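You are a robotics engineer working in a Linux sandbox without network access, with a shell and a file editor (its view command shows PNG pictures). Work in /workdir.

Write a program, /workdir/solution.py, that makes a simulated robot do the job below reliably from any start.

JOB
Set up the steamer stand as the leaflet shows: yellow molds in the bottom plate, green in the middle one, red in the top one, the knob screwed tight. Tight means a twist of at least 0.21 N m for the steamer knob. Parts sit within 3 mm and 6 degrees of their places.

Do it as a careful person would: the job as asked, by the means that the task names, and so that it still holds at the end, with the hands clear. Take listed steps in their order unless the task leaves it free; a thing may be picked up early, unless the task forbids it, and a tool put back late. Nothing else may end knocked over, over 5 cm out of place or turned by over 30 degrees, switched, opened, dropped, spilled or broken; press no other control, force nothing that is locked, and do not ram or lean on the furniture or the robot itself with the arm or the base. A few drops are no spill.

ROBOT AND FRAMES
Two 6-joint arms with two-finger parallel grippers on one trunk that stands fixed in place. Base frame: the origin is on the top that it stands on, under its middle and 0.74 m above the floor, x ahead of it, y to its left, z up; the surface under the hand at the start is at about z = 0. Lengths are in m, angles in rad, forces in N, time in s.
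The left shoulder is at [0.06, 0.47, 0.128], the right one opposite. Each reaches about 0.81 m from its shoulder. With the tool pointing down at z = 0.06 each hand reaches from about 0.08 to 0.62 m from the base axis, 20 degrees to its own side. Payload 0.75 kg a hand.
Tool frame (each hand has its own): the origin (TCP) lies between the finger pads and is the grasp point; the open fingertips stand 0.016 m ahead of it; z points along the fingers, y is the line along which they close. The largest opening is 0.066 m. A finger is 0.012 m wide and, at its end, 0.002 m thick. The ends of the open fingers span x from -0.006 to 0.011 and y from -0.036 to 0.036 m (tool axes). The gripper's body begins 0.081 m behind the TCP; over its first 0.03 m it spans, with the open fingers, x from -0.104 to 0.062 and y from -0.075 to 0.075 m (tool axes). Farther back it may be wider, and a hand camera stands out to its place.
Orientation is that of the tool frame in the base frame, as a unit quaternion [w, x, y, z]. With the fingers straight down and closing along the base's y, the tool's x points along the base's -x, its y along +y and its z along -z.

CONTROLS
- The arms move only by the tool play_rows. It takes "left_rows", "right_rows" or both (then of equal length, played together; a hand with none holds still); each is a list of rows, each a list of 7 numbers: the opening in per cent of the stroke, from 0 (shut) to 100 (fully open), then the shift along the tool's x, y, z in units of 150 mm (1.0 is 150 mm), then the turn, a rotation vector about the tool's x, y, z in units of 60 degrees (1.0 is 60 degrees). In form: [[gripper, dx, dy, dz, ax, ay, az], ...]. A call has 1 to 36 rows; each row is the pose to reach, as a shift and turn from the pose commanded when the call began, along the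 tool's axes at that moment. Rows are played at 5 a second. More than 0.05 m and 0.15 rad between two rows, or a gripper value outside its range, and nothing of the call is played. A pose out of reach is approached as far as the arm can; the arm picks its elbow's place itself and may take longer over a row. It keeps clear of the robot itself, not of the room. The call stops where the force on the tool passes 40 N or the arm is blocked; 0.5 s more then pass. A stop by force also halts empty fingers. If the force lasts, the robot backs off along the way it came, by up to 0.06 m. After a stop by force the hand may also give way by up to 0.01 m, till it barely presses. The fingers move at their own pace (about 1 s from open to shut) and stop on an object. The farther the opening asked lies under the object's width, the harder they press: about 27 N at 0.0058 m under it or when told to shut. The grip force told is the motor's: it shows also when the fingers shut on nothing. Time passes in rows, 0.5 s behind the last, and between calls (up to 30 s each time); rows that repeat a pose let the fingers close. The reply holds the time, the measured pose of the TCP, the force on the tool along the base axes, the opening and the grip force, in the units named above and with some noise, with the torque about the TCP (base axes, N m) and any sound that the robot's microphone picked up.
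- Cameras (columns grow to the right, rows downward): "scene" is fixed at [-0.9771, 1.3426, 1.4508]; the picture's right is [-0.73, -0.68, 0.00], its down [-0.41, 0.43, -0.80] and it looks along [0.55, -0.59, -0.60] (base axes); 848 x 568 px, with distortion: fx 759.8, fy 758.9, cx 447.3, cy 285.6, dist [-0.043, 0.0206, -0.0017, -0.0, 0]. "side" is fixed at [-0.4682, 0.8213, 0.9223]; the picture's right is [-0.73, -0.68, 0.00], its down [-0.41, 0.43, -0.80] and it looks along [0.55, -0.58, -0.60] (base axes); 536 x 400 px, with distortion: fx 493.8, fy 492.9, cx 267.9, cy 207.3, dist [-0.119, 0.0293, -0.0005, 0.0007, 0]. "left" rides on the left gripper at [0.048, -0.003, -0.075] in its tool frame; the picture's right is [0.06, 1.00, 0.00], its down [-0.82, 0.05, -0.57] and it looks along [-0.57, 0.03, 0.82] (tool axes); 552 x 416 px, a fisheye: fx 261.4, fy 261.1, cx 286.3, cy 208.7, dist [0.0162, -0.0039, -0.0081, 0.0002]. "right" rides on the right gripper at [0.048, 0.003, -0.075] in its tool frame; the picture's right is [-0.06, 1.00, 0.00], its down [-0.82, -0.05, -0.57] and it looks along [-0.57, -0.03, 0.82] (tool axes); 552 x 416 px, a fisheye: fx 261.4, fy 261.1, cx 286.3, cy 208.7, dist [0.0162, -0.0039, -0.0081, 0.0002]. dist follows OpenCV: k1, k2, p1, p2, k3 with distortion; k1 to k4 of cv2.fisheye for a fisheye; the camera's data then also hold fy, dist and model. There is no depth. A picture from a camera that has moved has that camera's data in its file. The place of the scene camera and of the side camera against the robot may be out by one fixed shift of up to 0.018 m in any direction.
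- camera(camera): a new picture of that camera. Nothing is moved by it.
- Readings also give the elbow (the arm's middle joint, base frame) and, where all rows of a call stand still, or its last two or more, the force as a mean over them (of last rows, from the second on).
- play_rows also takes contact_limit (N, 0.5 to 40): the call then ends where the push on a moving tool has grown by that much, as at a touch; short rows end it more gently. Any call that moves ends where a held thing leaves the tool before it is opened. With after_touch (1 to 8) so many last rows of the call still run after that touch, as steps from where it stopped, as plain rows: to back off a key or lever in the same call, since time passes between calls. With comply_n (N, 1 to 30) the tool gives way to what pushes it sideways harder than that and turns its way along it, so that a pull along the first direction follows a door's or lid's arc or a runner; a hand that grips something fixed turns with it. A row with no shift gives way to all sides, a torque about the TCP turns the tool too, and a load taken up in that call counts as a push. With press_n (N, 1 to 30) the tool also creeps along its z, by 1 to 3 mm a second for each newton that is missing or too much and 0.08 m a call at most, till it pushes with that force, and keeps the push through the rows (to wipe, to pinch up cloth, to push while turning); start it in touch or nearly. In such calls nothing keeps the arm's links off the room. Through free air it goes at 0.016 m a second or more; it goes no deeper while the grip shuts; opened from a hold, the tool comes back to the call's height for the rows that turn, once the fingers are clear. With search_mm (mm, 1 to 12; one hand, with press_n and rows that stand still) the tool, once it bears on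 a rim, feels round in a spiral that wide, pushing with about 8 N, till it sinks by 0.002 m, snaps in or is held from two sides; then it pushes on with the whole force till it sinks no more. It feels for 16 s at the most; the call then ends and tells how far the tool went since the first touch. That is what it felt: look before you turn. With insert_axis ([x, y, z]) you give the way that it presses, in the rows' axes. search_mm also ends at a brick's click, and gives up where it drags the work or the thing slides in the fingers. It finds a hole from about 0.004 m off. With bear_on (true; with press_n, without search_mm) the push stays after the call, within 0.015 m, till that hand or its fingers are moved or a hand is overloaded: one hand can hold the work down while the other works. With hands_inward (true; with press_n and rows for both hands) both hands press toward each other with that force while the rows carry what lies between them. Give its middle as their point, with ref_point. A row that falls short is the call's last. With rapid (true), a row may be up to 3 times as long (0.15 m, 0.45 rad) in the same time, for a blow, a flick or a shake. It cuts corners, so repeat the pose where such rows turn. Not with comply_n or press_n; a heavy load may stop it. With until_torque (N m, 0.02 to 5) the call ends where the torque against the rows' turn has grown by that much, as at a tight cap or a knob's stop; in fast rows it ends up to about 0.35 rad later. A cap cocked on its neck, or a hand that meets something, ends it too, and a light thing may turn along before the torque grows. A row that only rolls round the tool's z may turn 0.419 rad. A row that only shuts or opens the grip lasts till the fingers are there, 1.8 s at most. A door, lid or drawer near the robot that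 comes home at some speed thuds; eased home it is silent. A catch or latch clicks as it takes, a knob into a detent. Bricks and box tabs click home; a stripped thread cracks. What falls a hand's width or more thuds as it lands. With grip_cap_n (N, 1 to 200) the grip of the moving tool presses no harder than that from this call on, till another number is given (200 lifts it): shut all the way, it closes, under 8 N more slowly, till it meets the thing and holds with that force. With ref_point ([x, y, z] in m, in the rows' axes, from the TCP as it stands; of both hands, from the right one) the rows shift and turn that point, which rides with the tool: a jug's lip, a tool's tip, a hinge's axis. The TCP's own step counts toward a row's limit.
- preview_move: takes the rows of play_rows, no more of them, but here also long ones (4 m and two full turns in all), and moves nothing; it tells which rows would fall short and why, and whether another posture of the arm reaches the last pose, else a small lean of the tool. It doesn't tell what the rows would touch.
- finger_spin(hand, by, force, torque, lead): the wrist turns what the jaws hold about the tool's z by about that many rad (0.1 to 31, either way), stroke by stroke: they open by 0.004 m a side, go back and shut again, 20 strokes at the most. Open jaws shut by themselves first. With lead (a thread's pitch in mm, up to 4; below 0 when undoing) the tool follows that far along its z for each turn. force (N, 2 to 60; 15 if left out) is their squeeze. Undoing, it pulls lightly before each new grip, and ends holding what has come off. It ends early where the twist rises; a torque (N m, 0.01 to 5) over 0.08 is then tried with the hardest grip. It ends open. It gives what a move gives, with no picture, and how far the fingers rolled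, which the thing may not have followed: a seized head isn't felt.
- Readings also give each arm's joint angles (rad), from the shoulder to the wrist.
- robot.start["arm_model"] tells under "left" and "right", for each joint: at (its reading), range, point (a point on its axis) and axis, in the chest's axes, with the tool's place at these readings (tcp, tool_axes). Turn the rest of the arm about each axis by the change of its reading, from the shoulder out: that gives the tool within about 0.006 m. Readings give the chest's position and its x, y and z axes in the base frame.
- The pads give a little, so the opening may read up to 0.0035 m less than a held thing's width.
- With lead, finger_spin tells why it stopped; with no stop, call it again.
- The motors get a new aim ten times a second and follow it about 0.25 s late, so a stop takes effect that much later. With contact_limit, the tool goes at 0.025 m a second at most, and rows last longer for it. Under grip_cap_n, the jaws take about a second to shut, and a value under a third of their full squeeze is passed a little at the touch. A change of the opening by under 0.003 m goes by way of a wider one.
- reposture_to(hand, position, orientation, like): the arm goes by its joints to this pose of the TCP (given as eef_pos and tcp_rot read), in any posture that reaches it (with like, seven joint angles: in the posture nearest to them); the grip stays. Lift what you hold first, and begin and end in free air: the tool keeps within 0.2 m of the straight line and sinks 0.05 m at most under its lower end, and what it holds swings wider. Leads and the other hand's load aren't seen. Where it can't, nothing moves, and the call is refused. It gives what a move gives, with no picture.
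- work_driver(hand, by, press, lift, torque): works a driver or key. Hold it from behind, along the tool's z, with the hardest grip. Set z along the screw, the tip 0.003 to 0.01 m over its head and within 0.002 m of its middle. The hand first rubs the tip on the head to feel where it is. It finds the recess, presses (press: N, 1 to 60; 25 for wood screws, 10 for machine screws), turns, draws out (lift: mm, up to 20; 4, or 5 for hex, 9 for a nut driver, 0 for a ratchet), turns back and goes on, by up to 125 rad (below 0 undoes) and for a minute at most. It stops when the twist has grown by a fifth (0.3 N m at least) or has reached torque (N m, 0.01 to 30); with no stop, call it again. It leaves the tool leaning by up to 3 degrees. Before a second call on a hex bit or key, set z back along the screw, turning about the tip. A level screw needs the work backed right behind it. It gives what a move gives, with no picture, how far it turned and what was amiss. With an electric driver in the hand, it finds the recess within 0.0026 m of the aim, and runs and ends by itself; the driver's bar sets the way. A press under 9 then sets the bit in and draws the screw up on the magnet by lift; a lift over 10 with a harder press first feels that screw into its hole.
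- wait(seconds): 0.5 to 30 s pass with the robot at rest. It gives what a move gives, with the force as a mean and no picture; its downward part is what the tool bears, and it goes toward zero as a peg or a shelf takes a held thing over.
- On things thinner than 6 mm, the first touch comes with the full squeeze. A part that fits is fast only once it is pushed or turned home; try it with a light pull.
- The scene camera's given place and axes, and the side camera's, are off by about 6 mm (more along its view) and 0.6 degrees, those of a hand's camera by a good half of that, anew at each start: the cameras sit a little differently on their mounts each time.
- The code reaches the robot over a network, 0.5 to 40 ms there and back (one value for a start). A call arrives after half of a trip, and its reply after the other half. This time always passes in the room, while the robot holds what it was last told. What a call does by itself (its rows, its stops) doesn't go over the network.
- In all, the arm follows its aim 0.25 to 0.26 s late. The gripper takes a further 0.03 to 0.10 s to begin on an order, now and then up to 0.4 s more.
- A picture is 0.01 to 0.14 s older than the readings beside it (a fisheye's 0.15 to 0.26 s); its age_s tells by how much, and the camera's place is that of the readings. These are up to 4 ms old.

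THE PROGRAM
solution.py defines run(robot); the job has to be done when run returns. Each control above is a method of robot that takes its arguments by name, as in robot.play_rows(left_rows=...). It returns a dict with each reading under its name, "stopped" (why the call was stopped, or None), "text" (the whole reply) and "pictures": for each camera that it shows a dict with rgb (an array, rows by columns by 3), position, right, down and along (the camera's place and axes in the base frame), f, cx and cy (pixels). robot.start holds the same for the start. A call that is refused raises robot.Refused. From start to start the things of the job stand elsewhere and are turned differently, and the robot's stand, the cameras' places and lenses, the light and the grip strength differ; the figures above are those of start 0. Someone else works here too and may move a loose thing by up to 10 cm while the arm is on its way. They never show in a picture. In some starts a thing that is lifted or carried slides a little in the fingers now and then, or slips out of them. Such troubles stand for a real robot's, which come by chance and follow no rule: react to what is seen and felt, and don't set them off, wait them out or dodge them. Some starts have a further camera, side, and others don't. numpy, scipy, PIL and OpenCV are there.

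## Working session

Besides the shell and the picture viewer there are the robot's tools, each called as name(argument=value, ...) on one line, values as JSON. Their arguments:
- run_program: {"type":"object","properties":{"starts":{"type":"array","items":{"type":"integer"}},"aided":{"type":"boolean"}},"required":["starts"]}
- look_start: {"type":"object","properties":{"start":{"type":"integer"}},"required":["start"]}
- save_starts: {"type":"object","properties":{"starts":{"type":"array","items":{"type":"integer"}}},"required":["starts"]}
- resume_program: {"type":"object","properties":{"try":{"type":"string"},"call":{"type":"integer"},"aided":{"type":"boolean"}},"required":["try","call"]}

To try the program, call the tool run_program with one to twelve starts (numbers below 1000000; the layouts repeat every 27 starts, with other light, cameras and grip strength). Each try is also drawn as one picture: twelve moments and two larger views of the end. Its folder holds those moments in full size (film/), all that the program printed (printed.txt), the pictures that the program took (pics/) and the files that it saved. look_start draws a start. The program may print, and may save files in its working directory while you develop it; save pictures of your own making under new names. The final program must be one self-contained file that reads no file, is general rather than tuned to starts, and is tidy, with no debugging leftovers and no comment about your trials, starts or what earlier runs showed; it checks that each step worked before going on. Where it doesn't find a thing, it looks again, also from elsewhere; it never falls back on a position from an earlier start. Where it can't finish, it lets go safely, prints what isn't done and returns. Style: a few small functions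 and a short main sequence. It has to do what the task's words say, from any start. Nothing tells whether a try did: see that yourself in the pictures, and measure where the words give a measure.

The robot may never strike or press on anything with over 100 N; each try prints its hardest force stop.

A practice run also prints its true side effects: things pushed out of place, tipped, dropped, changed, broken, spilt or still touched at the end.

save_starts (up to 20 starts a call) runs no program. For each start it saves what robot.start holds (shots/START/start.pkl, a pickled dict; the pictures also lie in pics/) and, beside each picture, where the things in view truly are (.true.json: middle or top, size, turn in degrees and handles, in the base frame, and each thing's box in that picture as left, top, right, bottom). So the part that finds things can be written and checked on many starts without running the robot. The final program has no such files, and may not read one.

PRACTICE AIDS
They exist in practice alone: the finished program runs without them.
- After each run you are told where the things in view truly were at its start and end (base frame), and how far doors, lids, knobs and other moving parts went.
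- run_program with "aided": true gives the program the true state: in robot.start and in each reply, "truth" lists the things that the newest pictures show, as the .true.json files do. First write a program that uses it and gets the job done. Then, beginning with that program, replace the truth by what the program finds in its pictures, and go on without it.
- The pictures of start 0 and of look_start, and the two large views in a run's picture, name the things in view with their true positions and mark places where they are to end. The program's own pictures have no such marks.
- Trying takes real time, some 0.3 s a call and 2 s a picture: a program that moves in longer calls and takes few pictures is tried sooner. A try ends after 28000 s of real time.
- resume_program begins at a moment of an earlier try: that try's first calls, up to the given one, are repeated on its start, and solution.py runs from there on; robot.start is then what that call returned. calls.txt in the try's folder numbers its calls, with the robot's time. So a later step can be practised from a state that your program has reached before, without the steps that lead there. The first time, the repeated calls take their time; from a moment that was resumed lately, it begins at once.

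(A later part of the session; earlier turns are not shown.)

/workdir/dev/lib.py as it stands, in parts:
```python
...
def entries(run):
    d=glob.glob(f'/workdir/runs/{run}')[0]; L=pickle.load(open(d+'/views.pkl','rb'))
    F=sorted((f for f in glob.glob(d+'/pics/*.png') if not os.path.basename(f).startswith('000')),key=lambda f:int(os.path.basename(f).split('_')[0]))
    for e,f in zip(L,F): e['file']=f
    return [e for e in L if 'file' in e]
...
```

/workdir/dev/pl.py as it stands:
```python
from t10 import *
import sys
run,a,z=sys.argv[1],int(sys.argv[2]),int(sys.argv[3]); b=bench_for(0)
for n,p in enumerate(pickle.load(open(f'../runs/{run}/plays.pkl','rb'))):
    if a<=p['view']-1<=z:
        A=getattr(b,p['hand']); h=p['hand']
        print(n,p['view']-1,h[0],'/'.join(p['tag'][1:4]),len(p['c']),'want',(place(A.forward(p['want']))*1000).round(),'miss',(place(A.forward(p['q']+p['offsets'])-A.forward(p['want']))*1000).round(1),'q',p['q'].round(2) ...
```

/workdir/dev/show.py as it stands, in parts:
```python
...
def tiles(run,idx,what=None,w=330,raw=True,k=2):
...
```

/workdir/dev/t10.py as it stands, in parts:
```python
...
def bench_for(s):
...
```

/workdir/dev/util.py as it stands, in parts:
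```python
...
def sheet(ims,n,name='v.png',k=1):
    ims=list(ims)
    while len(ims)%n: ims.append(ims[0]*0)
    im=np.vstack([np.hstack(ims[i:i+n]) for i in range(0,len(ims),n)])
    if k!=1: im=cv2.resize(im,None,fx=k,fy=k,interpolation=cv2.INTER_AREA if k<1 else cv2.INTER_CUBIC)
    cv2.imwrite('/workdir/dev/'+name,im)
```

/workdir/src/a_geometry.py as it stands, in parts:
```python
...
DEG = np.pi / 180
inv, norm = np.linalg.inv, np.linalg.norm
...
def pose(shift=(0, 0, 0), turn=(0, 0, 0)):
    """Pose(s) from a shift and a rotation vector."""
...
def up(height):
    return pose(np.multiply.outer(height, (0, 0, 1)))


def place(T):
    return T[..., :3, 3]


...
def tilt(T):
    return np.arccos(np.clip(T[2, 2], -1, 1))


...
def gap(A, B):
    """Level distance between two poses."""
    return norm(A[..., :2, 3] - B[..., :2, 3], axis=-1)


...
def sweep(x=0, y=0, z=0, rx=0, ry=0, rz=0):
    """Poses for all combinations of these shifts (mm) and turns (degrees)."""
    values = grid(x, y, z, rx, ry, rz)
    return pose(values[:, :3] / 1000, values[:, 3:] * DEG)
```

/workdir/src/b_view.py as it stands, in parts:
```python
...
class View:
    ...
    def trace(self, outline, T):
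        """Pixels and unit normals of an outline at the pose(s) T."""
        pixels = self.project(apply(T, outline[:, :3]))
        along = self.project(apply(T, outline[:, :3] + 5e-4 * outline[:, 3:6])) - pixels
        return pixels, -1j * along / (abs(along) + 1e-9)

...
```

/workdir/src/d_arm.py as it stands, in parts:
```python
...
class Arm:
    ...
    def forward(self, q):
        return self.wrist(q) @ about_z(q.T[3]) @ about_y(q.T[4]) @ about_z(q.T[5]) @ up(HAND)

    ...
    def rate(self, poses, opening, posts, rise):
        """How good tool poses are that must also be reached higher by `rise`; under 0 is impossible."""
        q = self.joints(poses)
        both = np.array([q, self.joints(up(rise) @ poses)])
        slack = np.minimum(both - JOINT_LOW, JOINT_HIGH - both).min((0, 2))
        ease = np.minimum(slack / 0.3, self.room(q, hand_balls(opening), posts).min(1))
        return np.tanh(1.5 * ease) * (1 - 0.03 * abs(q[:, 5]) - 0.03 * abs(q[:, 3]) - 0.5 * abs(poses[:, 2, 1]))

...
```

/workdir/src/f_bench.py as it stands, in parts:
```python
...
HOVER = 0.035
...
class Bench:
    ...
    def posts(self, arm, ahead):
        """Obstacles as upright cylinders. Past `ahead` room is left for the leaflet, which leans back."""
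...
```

```bash
cd /workdir && python3 - <<'E'
import pickle
P=pickle.load(open('runs/025_start0/plays.pkl','rb'))
for i,p in enumerate(P):
    if 'out of reach' in p['reply']['text']:
        print(i,p['tag'],p['reply']['text'][:600]); print(p['c'][-1],p['q'])
        if i>len(P)-10: break
E
```

```text
270 ['follow', 'follow', 'move', 'sink'] t: 819.9
left_eef_pos: [0.2149, 0.4606, 0.064]
left_tcp_rot: [-0.362, 0.615, -0.606, -0.35]
left_force: [0.1, -1.6, 1.4]
left_moment: [0.12, 0.09, -0.04]
left_opening: 0.016
left_grip_force: 26.8
left_joint angles: [0.874, 0.093, 0.0, 2.519, -0.602, 1.48, 2.829]
left_elbow: [0.116, 0.4032, 0.4211]
left hand out of reach, approached as far as the arm can: row 2 (row 2: the arm would meet the robot's body; short by 0.003 m and 0.0 rad)
right_eef_pos: [0.2125, -0.3247, 0.2415]
right_tcp_rot: [0.003, 0.031, 0.999, -0.007]
right_force: [1.2, 0.4, 0.7]
right_moment: [0.04, 0.01, 0.04]
right_opening:
[-0.87240808  0.11420408  2.52311453  0.60975104  1.46316254 -2.85144188] [-0.87401222  0.09244575  2.51861294  0.60304027  1.4810084  -2.82981224]
273 ['follow', 'follow', 'move', 'sink'] t: 824.7
left_eef_pos: [0.2142, 0.4604, 0.0641]
left_tcp_rot: [-0.362, 0.617, -0.604, -0.352]
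left_force: [1.2, -0.3, 2.3]
left_moment: [0.07, 0.09, 0.07]
left_opening: 0.0163
left_grip_force: 26.7
left_joint angles: [0.874, 0.094, 0.0, 2.517, -0.599, 1.482, 2.833]
left_elbow: [0.116, 0.403, 0.421]
left hand out of reach, approached as far as the arm can: row 3 (row 3: the arm would meet the robot's body; short by 0.006 m and 0.0 rad)
right_eef_pos: [0.2125, -0.3248, 0.2416]
right_tcp_rot: [0.002, 0.032, 0.999, -0.006]
right_force: [0.3, 0.4, -0.3]
right_moment: [0.03, 0.01, 0.04]
right_openin
[-0.87638315  0.11811996  2.52177134  0.60980131  1.46280697 -2.84976767] [-0.87402744  0.09494842  2.51673788  0.59878597  1.4844932  -2.83323605]
276 ['follow', 'follow', 'move', 'sink'] t: 829.5
left_eef_pos: [0.2152, 0.4605, 0.0637]
left_tcp_rot: [-0.363, 0.614, -0.605, -0.353]
left_force: [0.7, -0.4, 1.6]
left_moment: [0.06, 0.08, 0.06]
left_opening: 0.0163
left_grip_force: 27.3
left_joint angles: [0.874, 0.099, 0.0, 2.517, -0.602, 1.484, 2.829]
left_elbow: [0.117, 0.402, 0.4209]
left hand out of reach, approached as far as the arm can: row 3 (row 3: the arm would meet the robot's body; short by 0.006 m and 0.0 rad)
right_eef_pos: [0.2125, -0.3248, 0.2416]
right_tcp_rot: [0.002, 0.032, 0.999, -0.006]
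right_force: [1.4, 0.8, 0.7]
right_moment: [-0.02, 0.03, 0.02]
right_openi
[-0.87792223  0.11811996  2.52181567  0.60979406  1.46280697 -2.84976767] [-0.87337516  0.10021931  2.51551993  0.60347121  1.48372881 -2.83072821]
279 ['follow', 'follow', 'move', 'sink'] t: 834.1
left_eef_pos: [0.2151, 0.4607, 0.063]
left_tcp_rot: [-0.363, 0.613, -0.607, -0.352]
left_force: [0.5, 0.4, 1.7]
left_moment: [0.05, 0.08, 0.05]
left_opening: 0.0163
left_grip_force: 27.1
left_joint angles: [0.876, 0.099, 0.0, 2.519, -0.604, 1.478, 2.829]
left_elbow: [0.1172, 0.4019, 0.4211]
left hand out of reach, approached as far as the arm can: row 2 (row 2: the arm would meet the robot's body; short by 0.003 m and 0.0 rad)
right_eef_pos: [0.2125, -0.3248, 0.2416]
right_tcp_rot: [0.002, 0.032, 0.999, -0.006]
right_force: [0.5, -0.5, -0.5]
right_moment: [-0.02, 0.02, 0.03]
right_ope
[-0.87327277  0.11811996  2.5217899   0.60956878  1.46280697 -2.84976767] [-0.87481009  0.09985709  2.51854611  0.60501202  1.47903955 -2.83013211]
282 ['follow', 'follow', 'move', 'sink'] t: 838.8
left_eef_pos: [0.2148, 0.4608, 0.0635]
left_tcp_rot: [-0.362, 0.614, -0.607, -0.35]
left_force: [0.3, -0.3, 1.3]
left_moment: [0.05, 0.05, 0.03]
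left_opening: 0.0163
left_grip_force: 26.6
left_joint angles: [0.874, 0.094, 0.0, 2.52, -0.602, 1.478, 2.827]
left_elbow: [0.116, 0.403, 0.4209]
left hand out of reach, approached as far as the arm can: row 2 (row 2: the arm would meet the robot's body; short by 0.003 m and 0.0 rad)
right_eef_pos: [0.2125, -0.3249, 0.2416]
right_tcp_rot: [0.002, 0.032, 0.999, -0.006]
right_force: [0.5, 0.1, 0.1]
right_moment: [-0.01, 0.0, -0.01]
right_opening
[-0.87596625  0.11811996  2.52150018  0.60951145  1.46280697 -2.84976767] [-0.8747061   0.09347691  2.5203006   0.60396333  1.4785082  -2.82932999]
285 ['follow', 'follow', 'move', 'sink'] t: 843.4
left_eef_pos: [0.2146, 0.4608, 0.0643]
left_tcp_rot: [-0.361, 0.615, -0.607, -0.351]
left_force: [-0.3, -0.5, 1.2]
left_moment: [0.11, 0.13, 0.06]
left_opening: 0.0163
left_grip_force: 26.9
left_joint angles: [0.874, 0.091, 0.0, 2.519, -0.602, 1.482, 2.826]
left_elbow: [0.116, 0.404, 0.4209]
left hand out of reach, approached as far as the arm can: row 2 (row 2: the arm would meet the robot's body; short by 0.003 m and 0.0 rad)
right_eef_pos: [0.2125, -0.3249, 0.2417]
right_tcp_rot: [0.002, 0.032, 0.999, -0.006]
right_force: [0.5, 0.1, -1.0]
right_moment: [0.02, 0.03, 0.01]
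right_open
[-0.87339394  0.11811996  2.52137731  0.6097973   1.46280697 -2.84976767] [-0.87313892  0.09038389  2.51902525  0.6017937   1.48198306 -2.82568474]
288 ['follow', 'follow', 'move', 'sink'] t: 848.1
left_eef_pos: [0.2149, 0.46, 0.063]
left_tcp_rot: [-0.362, 0.615, -0.606, -0.351]
left_force: [0.7, -0.9, 2.2]
left_moment: [0.06, 0.11, 0.01]
left_opening: 0.0163
left_grip_force: 26.7
left_joint angles: [0.876, 0.099, 0.0, 2.517, -0.602, 1.478, 2.833]
left_elbow: [0.1171, 0.402, 0.4211]
left hand out of reach, approached as far as the arm can: row 2 (row 2: the arm would meet the robot's body; short by 0.003 m and 0.0 rad)
right_eef_pos: [0.2125, -0.3249, 0.2417]
right_tcp_rot: [0.002, 0.032, 0.999, -0.006]
right_force: [0.5, 0.6, -0.6]
right_moment: [0.01, -0.02, 0.03]
right_openin
[-0.87242014  0.11811996  2.52181737  0.60979946  1.46280697 -2.84976767] [-0.87515151  0.09871822  2.51668827  0.60154161  1.47929368 -2.83196556]
291 ['follow', 'follow', 'move', 'sink'] t: 852.7
left_eef_pos: [0.215, 0.4603, 0.0643]
left_tcp_rot: [-0.362, 0.614, -0.608, -0.35]
left_force: [1.3, -1.6, 1.1]
left_moment: [0.07, 0.1, 0.02]
left_opening: 0.0163
left_grip_force: 26.7
left_joint angles: [0.874, 0.091, 0.0, 2.519, -0.602, 1.48, 2.824]
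left_elbow: [0.1149, 0.4041, 0.4209]
left hand out of reach, approached as far as the arm can: row 2 (row 2: the arm would meet the robot's body; short by 0.003 m and 0.0 rad)
right_eef_pos: [0.2125, -0.3249, 0.2417]
right_tcp_rot: [0.002, 0.032, 0.999, -0.006]
right_force: [-0.1, -0.7, 0.5]
right_moment: [-0.02, 0.01, 0.04]
right_openi
[-0.87745435  0.11811996  2.52170388  0.60960158  1.46280697 -2.84976767] [-0.87567154  0.09073817  2.5185222   0.60337782  1.48159892 -2.82597043]
294 ['follow', 'follow', 'move', 'sink'] t: 857.2
left_eef_pos: [0.215, 0.4608, 0.0636]
left_tcp_rot: [-0.363, 0.616, -0.606, -0.349]
left_force: [0.4, -1.4, 1.7]
left_moment: [0.06, 0.12, 0.06]
left_opening: 0.0163
left_grip_force: 26.7
left_joint angles: [0.874, 0.093, 0.0, 2.52, -0.604, 1.478, 2.833]
left_elbow: [0.1161, 0.4031, 0.421]
left hand out of reach, approached as far as the arm can: row 2 (row 2: the arm would meet the robot's body; short by 0.003 m and 0.0 rad)
right_eef_pos: [0.2125, -0.3249, 0.2417]
right_tcp_rot: [0.002, 0.032, 0.999, -0.006]
right_force: [0.0, -0.2, -0.5]
right_moment: [-0.03, -0.04, -0.01]
right_op
[-0.87416226  0.11811996  2.52120428  0.60925785  1.46280697 -2.84976767] [-0.87407763  0.09271358  2.52005819  0.60449877  1.4784088  -2.83358267]
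```

```bash
cd /workdir/dev && python3 pl.py 025_start0 94 99 2>&1 | cut -c1-220 | head -24; cat show.py; cat t10.py
```

```text
257 94 l follow/travel/go 22 want [221. 470. 131.] miss [ 2.5 -1.   0.4] q [-0.16 -0.39  2.33  0.12  1.51  0.29] F [4.1, -1.3, 1.7] 0.0661  
258 95 l follow/travel/go 24 want [213. 472. 133.] miss [ 2.1 -0.1 -0.7] q [ 0.1  -0.54  2.4  -0.08  1.43  2.68] F [0.9, 0.1, 1.9] 0.0661  
259 96 l follow/travel/go 12 want [217. 473.  72.] miss [ 1.5  1.7 -1.5] q [ 0.59 -0.16  2.49 -0.45  1.37  2.56] F [1.2, -1.2, 2.8] 0.0361  
260 96 l follow/move/settle 5 want [217. 473.  47.] miss [ 1.2  2.1 -1.7] q [ 0.59 -0.08  2.53 -0.46  1.27  2.61] F [0.8, 1.0, 2.3] 0.0361  
261 96 l follow/move/settle 3 want [217. 473.  47.] miss [ 0.3  1.2 -1. ] q [ 0.59 -0.08  2.53 -0.47  1.27  2.62] F [3.6, 2.6, -2.7] 0.0361  
262 96 l follow/move/settle 3 want [217. 473.  47.] miss [ 0.6  0.9 -0.2] q [ 0.59 -0.08  2.53 -0.47  1.28  2.62] F [1.8, 1.8, -0.5] 0.0361  
263 96 l follow/move/settle 3 want [217. 473.  47.] miss [ 0.6  0.8 -0.2] q [ 0.59 -0.08  2.53 -0.47  1.28  2.62] F [0.9, 2.3, -0.9] 0.0361  
264 96 l grasp/pick/thread 2 want [217. 473.  47.] miss [0.3 0.1 0.1] q [ 0.59 -0.08  2.53 -0.47  1.28  2.62] F [0.3, 1.2, -0.1] 0.0167  
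265 96 l follow/move/pick 6 want [217. 473.  77.] miss [-1.   2.3 -3.7] q [ 0.59 -0.17  2.49 -0.44  1.38  2.56] F [-1.4, 0.3, -14.4] 0.0167  
266 97 l follow/travel/go 33 want [130.  40. 244.] miss [-0.9  1.3 -0.9] q [-1.46 -0.17  1.86  0.14  0.76 -0.38] F [1.6, 2.8, -3.9] 0.016  
267 98 l follow/travel/go 9 want [224.  74. 237.] miss [-1.1  2.  -0.6] q [-1.13 -0.2   1.91 -0.18  0.74  0.12] F [-0.4, -0.5, 1.4] 0.016  
268 99 l follow/move/free_hands 5 want [223.  76. 257.] miss [-1.5  1.8 -1.3] q [-1.13 -0.21  1.86 -0.17  0.81  0.1 ] F [-0.8, -0.1, -4.4] 0.016  
269 99 l follow/travel/go 32 want [216. 462.  68.] miss [ 0.3 -1.2 -2. ] q [-0.88  0.08  2.52  0.6   1.49 -2.83] F [0.0, -0.7, 0.4] 0.0163  
270 99 l follow/move/sink 4 want [216. 462.  60.] miss [ 0.4 -1.   4.3] q [-0.87  0.09  2.52  0.6   1.48 -2.83] F [0.1, -1.6, 1.4] 0.016  SHORT
271 99 l follow/move/free_hands 5 want [216. 461.  84.] miss [-3.3 -2.2 -5.3] q [-0.87  0.02  2.51  0.58  1.53 -2.8 ] F [-4.8, 2.3, -19.4] 0.0175  
272 99 l follow/travel/go 3 want [216. 462.  68.] miss [-0.2 -0.8 -1.5] q [-0.87  0.08  2.52  0.6   1.49 -2.83] F [0.1, -1.6, 1.0] 0.0163  
273 99 l follow/move/sink 4 want [216. 462.  60.] miss [-0.3 -1.2  4.4] q [-0.87  0.09  2.52  0.6   1.48 -2.83] F [1.2, -0.3, 2.3] 0.0163  SHORT
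274 99 l follow/move/free_hands 5 want [216. 461.  84.] miss [-1.  -1.3 -5.8] q [-0.87  0.03  2.51  0.59  1.53 -2.8 ] F [-4.2, 3.3, -16.0] 0.0167  
275 99 l follow/travel/go 3 want [216. 462.  68.] miss [ 0.2 -0.9 -1.7] q [-0.87  0.09  2.51  0.6   1.49 -2.83] F [0.9, 0.2, 1.0] 0.0163  
276 99 l follow/move/sink 4 want [216. 462.  60.] miss [ 0.7 -1.1  4. ] q [-0.87  0.1   2.52  0.6   1.48 -2.83] F [0.7, -0.4, 1.6] 0.0163  SHORT
277 99 l follow/move/free_hands 5 want [217. 461.  84.] miss [-0.8 -1.5 -4.4] q [-0.87  0.03  2.5   0.59  1.54 -2.79] F [-1.2, 4.2, -16.1] 0.0167  
278 99 l follow/travel/go 3 want [216. 462.  68.] miss [ 0.5 -1.1 -2.1] q [-0.87  0.09  2.52  0.6   1.49 -2.83] F [0.5, 0.2, 0.4] 0.0163  
279 99 l follow/move/sink 4 want [216. 462.  60.] miss [ 0.6 -0.9  3.3] q [-0.87  0.1   2.52  0.61  1.48 -2.83] F [0.5, 0.4, 1.7] 0.0163  SHORT
280 99 l follow/move/free_hands 5 want [217. 461.  83.] miss [ 0.3 -2.7 -3.6] q [-0.87  0.04  2.5   0.59  1.54 -2.79] F [-2.1, 3.8, -13.5] 0.0167  
from lib import *
import sys
K={k.name:k for k in (FOOT,PLATE,CAP,*MOLDS)}
def tiles(run,idx,what=None,w=330,raw=True,k=2):
    E=entries(run); ims=[]
    for i in idx:
        v=mk(E[i]); im=canvas(v,k); a=im.copy(); P=None
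        for tag,name,T in E[i]['marks']:
            if name is None or (what and tag not in what): continue
            draw(im,v,K[name].model if name in K else partial(stand_outline,name,[]),T); P=place(T) if name in K else place(T@up(deck(name))) if P is None else P
        if w==0: ims+=[label(im,f'{i}',k=.8,p=(2,25))]; continue
        if raw: ims.append(label(cut(a,v,P,w),f'{run} {i}'))
        ims.append(label(cut(im,v,P,w),f'{i}'))
    return ims
if __name__=='__main__':
    sheet(tiles(sys.argv[1],map(int,sys.argv[2:]),w=0,k=1.25),2)
from lib import *
import lib
from lay import truth
class Rb: preview_move=lambda s,**k:dict(text='every row is in reach' if len(*k.values())<37 else 1/0)
def bench_for(s):
    r=Rb(); r.start=pickle.load(open(f'../shots/{s}/start.pkl','rb')); b=Bench(r); T=truth(s)
    for a in b.arms: a.angles=a.joints(pose((.21,.32*np.sign(a.shoulder[1]),.235))@grip_pose(180,0))
    M=np.mean([t['centre'] for t in T if 'batter' in t['name']],0)
    for t in T:
        c=np.array(t['centre'])
        if 'batter' in t['name']: b.loose.append(Part(MOLDS[0],pose(c,(0,np.sign(c[0]-M[0])*t['tilt']*DEG,0)),1))
        if t['name']=='steamer plate': b.loose.append(Part(PLATE,pose((*c[:2],.013),(0,0,t['yaw']*DEG)),1))
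        if t['name']=='steamer knob': b.loose.append(Part(CAP,pose((*c[:2],.038),(0,0,t['yaw']*DEG)),1))
    return b
if __name__=='__main__':
  lib.trace=lambda *a:print(a[2:],end=' ') if 0 else O.append(a[2:])
  for s,S in ((5,(.24,.05)),(9,(.21,.03)),(10,(.25,.04)),(14,(.237,.032)),(11,(.19,.06)),(7,(.19,.015))):
    b=bench_for(s); b.stand=pose((*S,0),(0,0,np.arctan2(-.47-S[1],.06-S[0]))); b.fitted=[Part(FOOT,np.eye(4),1),Part(PLATE,up(deck(1)),1)]
    t0=time.time(); n=0
    for p in b.loose:
        O=[]
        if p.kind is MOLDS[0]:
            n+=1
            if tilt(p.pose)<.1 and n not in(2,5): continue
        for g in ([b.stand@up(deck(1))@h for h in HOLES] if p.kind is MOLDS[0] else [b.stand@up(.19)]):
            try: plan(b,b.left if p.kind is PLATE else b.right,p,g)
            except Trouble: pass
        print(s,p.kind.name[-5:],place(p.pose)[:2],round(tilt(p.pose)/DEG),[(int(-70+5*o[0] if p.kind is MOLDS[0] else o[0]),float(o[1]),float(o[2])) for o in O])
```

```bash
cd /workdir/dev && python3 -c "
from show import *
sheet(tiles('025_start0',[96,97,98,99],w=0,k=1.25),2)"
```

```text
(no output)
```

View /workdir/dev/v.png

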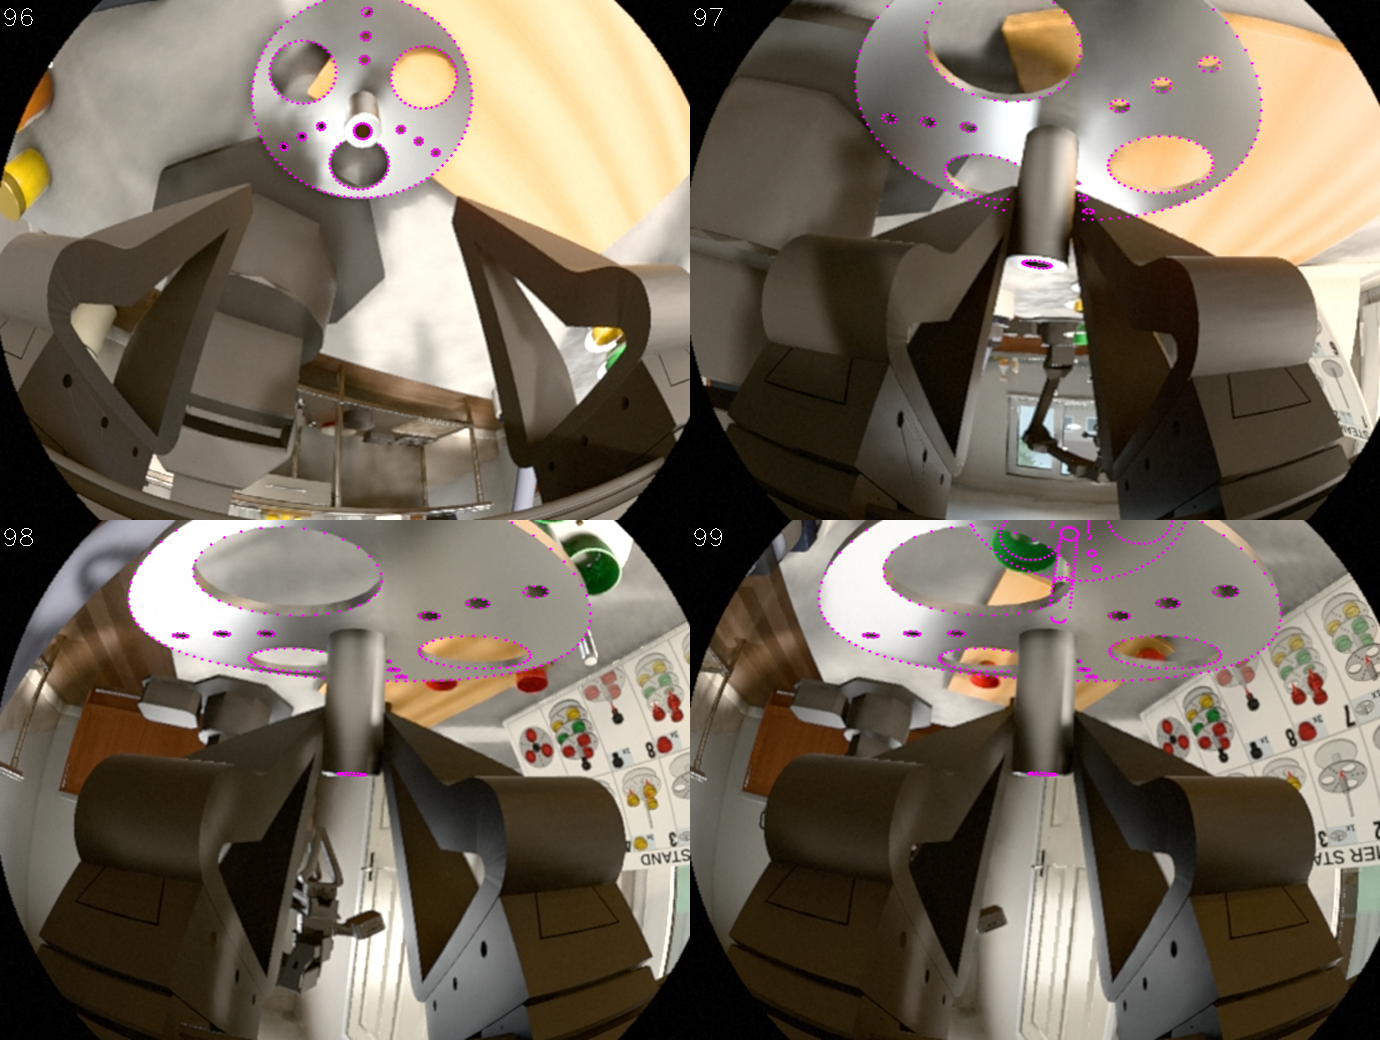

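```bash
cd /workdir/dev && cat > t30.py <<'E'
from t10 import *
b=bench_for(0); P=pickle.load(open('../runs/025_start0/plays.pkl','rb')); E=entries('025_start0')
A=b.left; A.offsets=P[266]['offsets']
for c in P[266]['c']:
    T=A.forward(c+A.offsets)@E[97]['held']
    print(c.round(2),(place(T)*1000).round(),'r',round(1000*gap(T,pose(A.shoulder))),'tilt',round(tilt(T)/DEG), 'trunk',round(1000*gap(T,np.eye(4))), 'rod', round(1000*gap(T,pose((.224,.07,0)))))
b.loose=[]
spot=pose((.2156,.4696,.011)); held=E[99]['held']
turned=spot@sweep(rz=range(0,360,10)); posts=b.posts(A,.3)
print(A.rate(up(.004)@turned@inv(held),.026,posts,HOVER).round(2))
E
python3 t30.py
```

```text
[ 0.53 -0.18  2.46 -0.44  1.41  2.54] [223. 467.  46.] r 163 tilt 1 trunk 518 rod 397
[ 0.47 -0.17  2.44 -0.43  1.42  2.54] [224. 461.  47.] r 164 tilt 2 trunk 512 rod 391
[ 0.36 -0.17  2.41 -0.43  1.45  2.52] [228. 445.  55.] r 170 tilt 2 trunk 500 rod 375
[ 0.24 -0.17  2.37 -0.44  1.48  2.5 ] [231. 426.  64.] r 177 tilt 1 trunk 484 rod 356
[ 0.14 -0.17  2.34 -0.44  1.51  2.48] [232. 407.  72.] r 183 tilt 1 trunk 469 rod 337
[ 0.03 -0.17  2.31 -0.45  1.53  2.45] [231. 389.  80.] r 189 tilt 2 trunk 452 rod 319
[-0.06 -0.17  2.28 -0.47  1.55  2.41] [229. 370.  88.] r 196 tilt 2 trunk 435 rod 300
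[-0.15 -0.17  2.25 -0.48  1.56  2.37] [226. 352.  95.] r 204 tilt 2 trunk 418 rod 282
[-0.23 -0.18  2.23 -0.5   1.57  2.32] [222. 333. 102.] r 212 tilt 2 trunk 400 rod 263
[-0.31 -0.18  2.2  -0.52  1.57  2.27] [217. 315. 109.] r 221 tilt 2 trunk 382 rod 245
[-0.38 -0.18  2.18 -0.55  1.56  2.22] [213. 296. 115.] r 232 tilt 2 trunk 364 rod 226
[-0.45 -0.18  2.16 -0.58  1.55  2.16] [206. 277. 121.] r 242 tilt 2 trunk 346 rod 208
[-0.52 -0.18  2.14 -0.6   1.54  2.09] [199. 259. 127.] r 253 tilt 2 trunk 327 rod 191
[-0.58 -0.18  2.12 -0.63  1.51  2.02] [192. 241. 133.] r 264 tilt 2 trunk 308 rod 174
[-0.64 -0.18  2.1  -0.66  1.48  1.95] [185. 223. 139.] r 277 tilt 1 trunk 290 rod 158
[-0.7  -0.18  2.08 -0.68  1.45  1.87] [178. 205. 145.] r 290 tilt 1 trunk 271 rod 143
[-0.76 -0.18  2.06 -0.7   1.4   1.78] [170. 187. 150.] r 304 tilt 1 trunk 252 rod 129
[-0.82 -0.18  2.04 -0.72  1.35  1.69] [163. 168. 156.] r 319 tilt 1 trunk 234 rod 116
[-0.88 -0.18  2.03 -0.74  1.29  1.59] [156. 150. 162.] r 334 tilt 2 trunk 217 rod 105
[-0.93 -0.18  2.01 -0.74  1.22  1.48] [150. 132. 168.] r 350 tilt 2 trunk 200 rod 96
[-0.99 -0.18  1.99 -0.73  1.15  1.35] [145. 114. 173.] r 366 tilt 2 trunk 185 rod 90
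[-1.05 -0.18  1.97 -0.71  1.06  1.21] [140.  95. 179.] r 383 tilt 2 trunk 170 rod 87
[-1.11 -0.18  1.95 -0.67  0.97  1.05] [137.  78. 186.] r 399 tilt 2 trunk 158 rod 88
[-1.16 -0.18  1.94 -0.6   0.9   0.89] [135.  66. 191.] r 411 tilt 2 trunk 150 rod 89
[-1.21 -0.19  1.92 -0.53  0.84  0.73] [134.  57. 196.] r 420 tilt 3 trunk 145 rod 91
[-1.25 -0.19  1.91 -0.45  0.79  0.57] [132.  48. 201.] r 428 tilt 3 trunk 141 rod 94
[-1.29 -0.19  1.9  -0.36  0.76  0.41] [132.  43. 204.] r 433 tilt 3 trunk 139 rod 96
[-1.32 -0.19  1.89 -0.26  0.73  0.25] [131.  38. 209.] r 438 tilt 4 trunk 136 rod 98
[-1.36 -0.19  1.88 -0.16  0.72  0.1 ] [130.  36. 211.] r 439 tilt 4 trunk 135 rod 100
[-1.39 -0.19  1.87 -0.06  0.72 -0.06] [130.  33. 216.] r 442 tilt 4 trunk 134 rod 101
[-1.43 -0.19  1.86  0.04  0.74 -0.22] [128.  34. 217.] r 441 tilt 4 trunk 132 rod 103
[-1.46 -0.19  1.85  0.14  0.75 -0.38] [127.  34. 221.] r 441 tilt 5 trunk 131 rod 104
[-1.46 -0.19  1.85  0.14  0.75 -0.38] [127.  34. 221.] r 441 tilt 5 trunk 131 rod 104
[-0.66 -0.89 -0.89 -0.88 -0.88 -0.88 -0.88 -0.89 -0.9  -0.89 -0.88 -0.88 -0.88 -0.88 -0.89 -0.89 -0.86  0.39  0.6   0.55  0.48  0.39  0.25  0.08 -0.11 -0.31 -0.48 -0.47 -0.29 -0.1   0.08  0.24  0.37
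  0.46  0.52  0.56]
```

```bash
cd /workdir && python3 - <<'E'
import re,glob
import numpy as np
for f in sorted(glob.glob('runs/02[0-5]*/trace.txt')+glob.glob('runs/01[6-9]*/trace.txt')):
    for l in open(f):
        m=re.search(r'in hand ([a-z ]+)\[.*slid \[(.*?)\] t\[(.*?)\]',l)
        if m:
            s=np.array(m[2].split(),float); t=np.array(m[3].split(),float)
            if abs(s).max()>4 or abs(t).max()>7: print(f[5:-10],l.split()[0],m[1],s,t,l.split('] h')[-1].strip())
E
for s in 1 15 37 0; do echo == $s; grep -B5 TROUBLE runs/025_start$s/trace.txt | grep -v "out of reach" | sed 's/in hand \([a-z ]*\)\[.*slid/in hand \1 slid/; s/ mold//' | tr -s ' ' | cut -c1-140; done
```

```text
018_start0 85 plate  [-1.4 -4.  -2. ] [2.7 8.4] 1.3 [0.17, 0.8] 0.016
018_start14 55 plate  [-8.3 -8.4 -9.9] [ 8.2 11.2] -0.7 [0.05, 0.1] 0.0
018_start14 85 green mold  [-0.6 -0.1 -5.7] [0.  0.3] 0.0 [0.26, 0.76] 0.0407
018_start3 34 yellow mold  [ 5.2  1.  -5.5] [ 8.  -3.1] -0.4 [0.49, 0.59] 0.0429
018_start3 63 plate  [ 1.7  1.7 -8.5] [-2.4 -2.6] 3.0 [0.26, 0.76] 0.0161
018_start3 117 red mold  [-0.   0.2 -5.4] [-0.8  0.5] -0.1 [0.68, 0.75] 0.0408
018_start31 108 red mold  [-1.  -0.3 -4.3] [-2.6  1.7] -0.0 [0.54, 0.73] 0.0408
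018_start37 89 plate  [ 4.   0.3 -0.2] [-7.1 -0.4] -4.4 [0.2, 0.78] 0.0165
018_start37 90 plate  [4.4 1.8 0.5] [-9.6 -3.6] -1.4 [0.12, 0.51] 0.0162
018_start5 36 yellow mold  [ 1.1 -1.1 -4.1] [ 0.7 -1.5] -0.0 [0.42, 0.66] 0.0411
018_start7 84 green mold  [4.8 1.2 0.7] [0.1 0. ] -0.0 [0.46, 0.47] 0.0409
018_start7 107 red mold  [ 4.3 -0.6 -2.5] [0. 0.] 0.0 [0.67, 0.67] 0.0408
021_start0 37 yellow mold  [ 10.7 -10.9  -0.9] [-4.  5.] -0.2 [0.12, 0.35] 0.0426
021_start0 38 yellow mold  [-5.9  4.7  3.9] [ 2.  -2.4] -0.1 [0.25, 0.33] 0.0426
021_start15 39 yellow mold  [ 1.2  6.3 -3.8] [-4.  -4.7] 0.1 [0.41, 0.59] 0.0413
021_start15 60 yellow mold  [ 4.9  0.5 -1.7] [-0.9  0.1] -0.0 [0.56, 0.62] 0.0421
021_start15 100 yellow mold  [ 4.3  1.4 -2.7] [-3.1 -1.3] 0.0 [0.61, 0.68] 0.041
021_start2 92 yellow mold  [2.7 5.  4.5] [2.2 7.6] 0.1 [0.24, 0.49] 0.0408
021_start24 100 yellow mold  [-4.3  1.6  1.6] [ 1.6 -0.3] 0.0 [0.51, 0.57] 0.0414
021_start37 79 yellow mold  [ 1.2 -1.2 -4.9] [-0.1 -0. ] -0.1 [0.14, 0.56] 0.041
021_start8 58 yellow mold  [6.2 1.4 0.4] [-1.6 -0.2] 0.0 [0.62, 0.72] 0.0418
022_start24 33 yellow mold  [ 2.3  0.9 -1.4] [-7.9 -1.3] -0.1 [0.38, 0.57] 0.0436
022_start24 63 yellow mold  [ 4.8 -1.3  5.7] [ 3.7 -1.6] -0.0 [0.47, 0.66] 0.0429
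022_start24 122 red mold  [ 0.8  2.7 -1.4] [-7.9 -0.6] 0.3 [0.33, 0.66] 0.0433
022_start37 47 yellow mold  [-1.9 -4.2  3.6] [1.9 2.2] 0.1 [0.19, 0.66] 0.0428
022_start37 98 plate  [-0.2 -0.2 -6.7] [0.  0.2] 0.1 [0.81, 0.81] 0.0162
022_start37 104 green mold  [ 2.1 -0.4  0.7] [-21.6   3.9] -0.9 [0.37, 0.7] 0.0428
025_start0 98 plate  [-3.5  9.4 -1.8] [  7.1 -19.7] -0.7 [0.11, 0.82] 0.016
025_start1 66 yellow mold  [ 6.2  1.4 -3.6] [-10.1  -6.4] 0.9 [0.35, 0.6] 0.0416
025_start1 129 red mold  [ 2.2  1.2 -0.7] [ 3.2 -7.1] -0.2 [0.3, 0.58] 0.0418
025_start1 153 red mold  [ 6.  -0.4 -1.6] [-0.6  1.5] 0.0 [0.31, 0.58] 0.0421
025_start15 64 yellow mold  [-3.4  0.3  2.2] [-11.3   0.2] -0.1 [0.22, 0.34] 0.0429
025_start37 105 plate  [ 2.6  2.7 -0.6] [-8.  -2.8] -3.1 [0.15, 0.43] 0.0162
025_start4 51 yellow mold  [ 4.4  0.5 -2.3] [-1.6  1.4] -0.1 [0.52, 0.62] 0.0423
== 1
25 again plate [225.9 298.1 12.5] t[ 0.2 -0.5] h-60.2 0.94
26 in hand plate slid [ 0.9 -0.4 -0.8] t[-0.2 0. ] h-0.1 [0.9, 0.9] 0.017
27 in hand plate slid [-0.2 0.5 -0. ] t[ 0.1 -0.5] h-0.0 [0.71, 0.78] 0.017
28 in hand plate slid [0. 0. 0.] t[0. 0.1] h-0.0 [0.76, 0.78] 0.017
28 stand 0 [234.9 71. 0.6] t[ 0. -0.] h-108.5 [] 0.06
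28 TROUBLE the stand is not where it was
--
100 in hand green slid [ 2.8 -1.6 -1.9] t[-0. 0.] h0.0 [0.59, 0.6] 0.0424
101 in hand green slid [ 0.1 -0.2 -0.2] t[0. 0.1] h0.0 [0.63, 0.64] 0.0424
101 stand 2 [270.5 51.7 -0.6] t[-0. 0.1] h-113.7 [2, 1] 0.68
101 down True [-0.5 -0.3 3.7]
103 seated green [250.8 11.4 81.2] t[2.5 2.4] h0.1 off [ 4.9 -1.7 3.7] t[-3.1 1.4] h113.8 0.49
103 TROUBLE the green does not sit in its hole
--
126 stand 3 [269.3 50.4 -0.7] t[-0.1 0.1] h-114.0 [] 0.73
126 shares [0. 0. 0.]
126 plan red 1 0.9 0.9
128 again red [ 272.5 -139.4 24.6] t[-2.9 8.5] h-0.3 0.49
129 in hand red slid [ 2.2 1.2 -0.7] t[ 3.2 -7.1] h-0.2 [0.3, 0.58] 0.0418
129 TROUBLE the right arm has no clear way
== 15
40 down True [0.1 0. 4.1]
42 seated yellow [200.8 80.4 34.1] t[ 0. -0.] h0.0 off [0.6 0.7 1.4] t[ 0. -0.1] h-130.1 0.59
42 plan yellow 1 0.9 0.89
44 again yellow [ 339.5 -275.2 18.6] t[ 9.7 -5.1] h-1.6 0.15
44 seen yellow [ 341. -275.6 19.2] t[ 2.8 -3.6] h-0.2 0.75
44 TROUBLE the right hand met something
== 37
68 in hand green slid [ 1.9 0.8 -0.7] t[0. 0.1] h0.0 [0.7, 0.68] 0.0423
69 in hand green slid [ 0.4 -0.4 -0. ] t[-0.6 0.6] h-0.1 [0.68, 0.74] 0.0423
69 stand 2 [272.4 53.6 -1.7] t[ 0. -0.1] h-115.3 [] 0.72
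69 down True [ 0.6 -0.6 3.2]
71 seated green [249.1 86.5 81.4] t[ 0. -0.] h0.0 off [0.5 0.4 5. ] t[ 0.1 -0.1] h-124.7 0.49
71 TROUBLE the green does not sit in its hole
--
128 again red [ 333.8 -217.7 22.6] t[ -4.1 -11.7] h-0.3 0.39
128 plan red 0 0.85 0.99
130 again red [ 329.6 -218.3 29.6] t[-33.3 -36.3] h16.3 0.69
130 plan red 1 0.64 0.95
132 again red [ 330.4 -219.3 28.5] t[-32.2 -36.5] h23.6 0.58
132 TROUBLE the right arm stopped: stopped in row 6 (right hand): the held thing left the tool; the commanded pose is now the measured one
== 0
37 in hand yellow slid [-1.2 0.4 -0.5] t[-0. -0.] h0.0 [0.35, 0.33] 0.0426
38 in hand yellow slid [ 0.5 -0.2 -0.2] t[-0.3 -1.5] h0.1 [0.48, 0.54] 0.0426
38 stand 1 [224.6 69.5 -1.1] t[0. 0.1] h-108.5 [2] 0.81
38 down True [ 0.4 -0.5 3.3]
40 seated yellow [265.8 77.4 33.8] t[ 2.3 10. ] h-0.2 off [ 1.9 -0.6 1.9] t[4.2 9.2] h-11.8 0.49
40 TROUBLE the yellow does not sit in its hole
--
96 again plate [215.6 469.6 11. ] t[ 0.7 -0.2] h-28.6 0.93
97 in hand plate slid [1.8 0.6 1.1] t[-3.5 -1.1] h6.3 [0.18, 0.78] 0.0167
98 in hand plate slid [-3.5 9.4 -1.8] t[ 7.1 -19.7] h-0.7 [0.11, 0.82] 0.016
99 in hand plate slid [ 0.1 0. -0.1] t[0. 0.] h0.1 [0.8, 0.79] 0.016
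99 stand 2 [224.4 71.3 -2.1] t[-0. 0.] h-108.6 [2, 1, 0] 0.19
99 TROUBLE the stand is not where it was
```

```bash
cd /workdir && grep -E "plate" runs/025_start37/trace.txt runs/018_start37/trace.txt runs/018_start0/trace.txt runs/025_start1/trace.txt runs/025_start0/trace.txt | grep -E "again|in hand" | sed 's/in hand \([a-z ]*\)\[.*slid/in hand slid/; s/runs.//; s/.trace.txt//' | tr -s ' ' | cut -c1-140
```

```text
025_start37:26 again plate [308.4 214.5 10.5] t[ 0.6 -8.4] h25.5 0.95
025_start37:27 in hand slid [ 0.5 -0.2 -0.2] t[-0. 0.1] h0.0 [0.9, 0.9] 0.0172
025_start37:28 in hand slid [ 0.3 0.1 -0.1] t[0.1 0. ] h-0.0 [0.75, 0.75] 0.0172
025_start37:29 in hand slid [ 0. -0. 0.1] t[-0. 0.] h0.0 [0.77, 0.76] 0.0172
025_start37:30 in hand slid [1.5 0.3 0.1] t[-2.9 -0.6] h-0.2 [0.29, 0.54] 0.0172
025_start37:31 in hand slid [-0.1 0. -0. ] t[-0.1 -0.1] h0.0 [0.67, 0.65] 0.0172
025_start37:60 again plate [483.9 392.5 10.7] t[ 0.4 -0. ] h-7.2 0.9
025_start37:61 in hand slid [0.7 0.6 0.1] t[-0. -0.] h-0.0 [0.77, 0.76] 0.0162
025_start37:62 in hand slid [-0. 0.3 0.2] t[-0. 0.] h-0.0 [0.72, 0.71] 0.0162
025_start37:63 in hand slid [ 0. -0.1 -0. ] t[-0. -0.] h0.1 [0.82, 0.8] 0.0162
025_start37:103 again plate [220.5 441.3 12.4] t[ 0.4 -0.4] h2.3 0.89
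025_start37:104 in hand slid [ 3.2 -0.4 0.1] t[-6.1 -0. ] h-4.0 [0.24, 0.8] 0.0165
025_start37:105 in hand slid [ 2.6 2.7 -0.6] t[-8. -2.8] h-3.1 [0.15, 0.43] 0.0162
025_start37:106 in hand slid [ 1.5 -0.8 0.6] t[-0. -0.5] h-0.5 [0.74, 0.77] 0.0162
025_start37:107 in hand slid [-0.4 -0. -0.3] t[ 0. -0.3] h-0.2 [0.41, 0.45] 0.0162
025_start37:108 in hand slid [0.4 0.2 0.3] t[0. 0.1] h-0.2 [0.76, 0.77] 0.0162
025_start37:109 in hand slid [ 0.3 0.3 -0.3] t[-1.5 -1.2] h0.0 [0.43, 0.5] 0.0162
025_start37:110 in hand slid [ 0.3 -0.1 0.1] t[ 0. -0.] h-0.0 [0.45, 0.46] 0.0162
018_start37:26 again plate [307.7 214.4 11. ] t[ 0.6 -8.3] h25.2 0.91
018_start37:27 in hand slid [ 0.6 -0.8 -0.5] t[0.1 0.1] h-0.1 [0.82, 0.82] 0.0172
018_start37:28 in hand slid [0.2 0.1 0.1] t[0.1 0.1] h0.1 [0.68, 0.71] 0.0172
018_start37:29 in hand slid [0. 0. 0.] t[ 0. -0.] h-0.0 [0.72, 0.71] 0.0172
018_start37:55 again plate [483.7 392.1 11.9] t[0.2 0.1] h-7.3 0.8
018_start37:56 in hand slid [ 0.3 -0.2 -1. ] t[ 0.1 -0. ] h-0.1 [0.79, 0.79] 0.0162
018_start37:57 in hand slid [-0. 0.3 0.2] t[-0. 0.1] h-0.1 [0.73, 0.74] 0.0162
018_start37:58 in hand slid [-0.1 -0.2 -3.6] t[0.1 0. ] h0.2 [0.76, 0.78] 0.0162
018_start37:88 again plate [219.5 440.9 12.9] t[ 0.6 -0. ] h2.0 0.9
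018_start37:89 in hand slid [ 4. 0.3 -0.2] t[-7.1 -0.4] h-4.4 [0.2, 0.78] 0.0165
018_start37:90 in hand slid [4.4 1.8 0.5] t[-9.6 -3.6] h-1.4 [0.12, 0.51] 0.0162
018_start37:91 in hand slid [-1.4 -0.2 -2.6] t[2. 0.1] h-0.9 [0.49, 0.61] 0.0162
018_start0:23 again plate [202. 259.7 13. ] t[ 0.5 -0.1] h59.4 0.87
018_start0:24 in hand slid [-0.2 -0.1 -1. ] t[-0.2 -0. ] h-5.4 [0.42, 0.86] 0.0163
018_start0:25 in hand slid [-0.1 0.3 0.1] t[0.1 0. ] h-0.0 [0.82, 0.82] 0.0163
018_start0:26 in hand slid [ 0.1 0.1 -0. ] t[ 0. -0.1] h0.1 [0.83, 0.83] 0.0163
018_start0:50 again plate [398.9 347.6 11.8] t[0.4 0. ] h-2.2 0.81
018_start0:51 in hand slid [ 1. 0.2 -1. ] t[-0.7 0.3] h4.9 [0.38, 0.77] 0.0163
018_start0:52 in hand slid [-0.4 -0.1 0.1] t[ 0.2 -0. ] h0.3 [0.75, 0.76] 0.0163
018_start0:53 in hand slid [ 0.1 0. -0.1] t[ 0. -0.] h0.1 [0.78, 0.78] 0.0163
018_start0:83 again plate [215.3 469.7 12.6] t[ 0.2 -0. ] h-28.9 0.88
018_start0:84 in hand slid [ 1.6 0.6 -1. ] t[-3.5 -1.2] h6.1 [0.18, 0.75] 0.0167
018_start0:85 in hand slid [-1.4 -4. -2. ] t[2.7 8.4] h1.3 [0.17, 0.8] 0.016
018_start0:86 in hand slid [-0. 0.1 -0.1] t[-0.1 -0. ] h-0.0 [0.82, 0.8] 0.016
025_start1:25 again plate [225.9 298.1 12.5] t[ 0.2 -0.5] h-60.2 0.94
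025_start1:26 in hand slid [ 0.9 -0.4 -0.8] t[-0.2 0. ] h-0.1 [0.9, 0.9] 0.017
025_start1:27 in hand slid [-0.2 0.5 -0. ] t[ 0.1 -0.5] h-0.0 [0.71, 0.78] 0.017
025_start1:28 in hand slid [0. 0. 0.] t[0. 0.1] h-0.0 [0.76, 0.78] 0.017
025_start1:42 again plate [226.1 297.5 12.6] t[ 0.1 -0.2] h54.9 0.95
025_start1:43 in hand slid [-0.3 0.4 -1. ] t[-0. -0.2] h-0.1 [0.9, 0.89] 0.017
025_start1:44 in hand slid [ 0.4 -0.1 -0. ] t[-0.1 -0. ] h0.1 [0.74, 0.71] 0.017
025_start1:45 in hand slid [-0. -0.1 -0. ] t[-0.1 -0. ] h-0.1 [0.72, 0.74] 0.017
025_start1:74 again plate [356.1 372. 11. ] t[0.1 0.1] h0.1 0.95
025_start1:75 in hand slid [-0.9 -0.3 -0.1] t[0.2 0.2] h-0.2 [0.92, 0.92] 0.017
025_start1:76 in hand slid [-0.3 -0.2 -0.1] t[0.1 0. ] h-0.0 [0.74, 0.74] 0.017
025_start1:77 in hand slid [ 0.1 -0. -0. ] t[0. 0.1] h0.1 [0.79, 0.79] 0.017
025_start1:121 again plate [225. 447.7 10.7] t[ 0.6 -0.5] h-60.2 0.96
025_start1:122 in hand slid [1. 2.2 0.6] t[-0.6 -4.8] h-1.3 [0.3, 0.83] 0.0167
025_start1:123 in hand slid [-1.2 0.4 -0.3] t[ 2.2 -0.8] h-2.7 [0.34, 0.84] 0.0162
025_start1:124 in hand slid [ 0. 0. -0.] t[0.1 0.1] h-0.2 [0.81, 0.82] 0.0162
025_start0:23 again plate [201.7 260.3 13.1] t[ 0.5 -0.1] h-60.7 0.89
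025_start0:24 in hand slid [ 0.1 -0.1 -1. ] t[-0.2 -0.1] h-5.4 [0.41, 0.82] 0.0163
025_start0:25 in hand slid [-0.2 0.4 0.1] t[ 0.1 -0. ] h0.0 [0.83, 0.83] 0.0163
025_start0:26 in hand slid [ 0.1 0. -0. ] t[ 0. -0.] h0.0 [0.83, 0.83] 0.0163
025_start0:64 again plate [399. 349.1 10.9] t[1.1 0.1] h-1.9 0.93
025_start0:65 in hand slid [ 1.9 -0.9 0.2] t[-0.4 -0.1] h-0.1 [0.96, 0.95] 0.0171
025_start0:66 in hand slid [-0.1 0.1 -0. ] t[-0. -0.1] h0.1 [0.76, 0.78] 0.0171
025_start0:67 in hand slid [-0. 0.1 0. ] t[0.1 0. ] h0.0 [0.82, 0.82] 0.0171
025_start0:96 again plate [215.6 469.6 11. ] t[ 0.7 -0.2] h-28.6 0.93
025_start0:97 in hand slid [1.8 0.6 1.1] t[-3.5 -1.1] h6.3 [0.18, 0.78] 0.0167
025_start0:98 in hand slid [-3.5 9.4 -1.8] t[ 7.1 -19.7] h-0.7 [0.11, 0.82] 0.016
025_start0:99 in hand slid [ 0.1 0. -0.1] t[0. 0.] h0.1 [0.8, 0.79] 0.016
```

```bash
cd /workdir && ls runs/025_start0/film; python3 -c "
import cv2,glob
f=sorted(glob.glob('runs/025_start0/film/*'))
im=cv2.imread('start0/pics/000_scene.png'); print(im.shape)
im=cv2.imread('shots/0/pics/000_scene.png') if glob.glob('shots/0/pics/000_scene.png') else im
cv2.imwrite('dev/v.png',cv2.resize(im[130:400,230:560],None,fx=3.2,fy=3.2,interpolation=cv2.INTER_CUBIC))"
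```

```text
00_0s.png
01_26s.png
02_69s.png
03_113s.png
04_178s.png
05_221s.png
06_286s.png
07_357s.png
08_454s.png
09_628s.png
10_778s.png
11_867s.png
(568, 848, 3)
```

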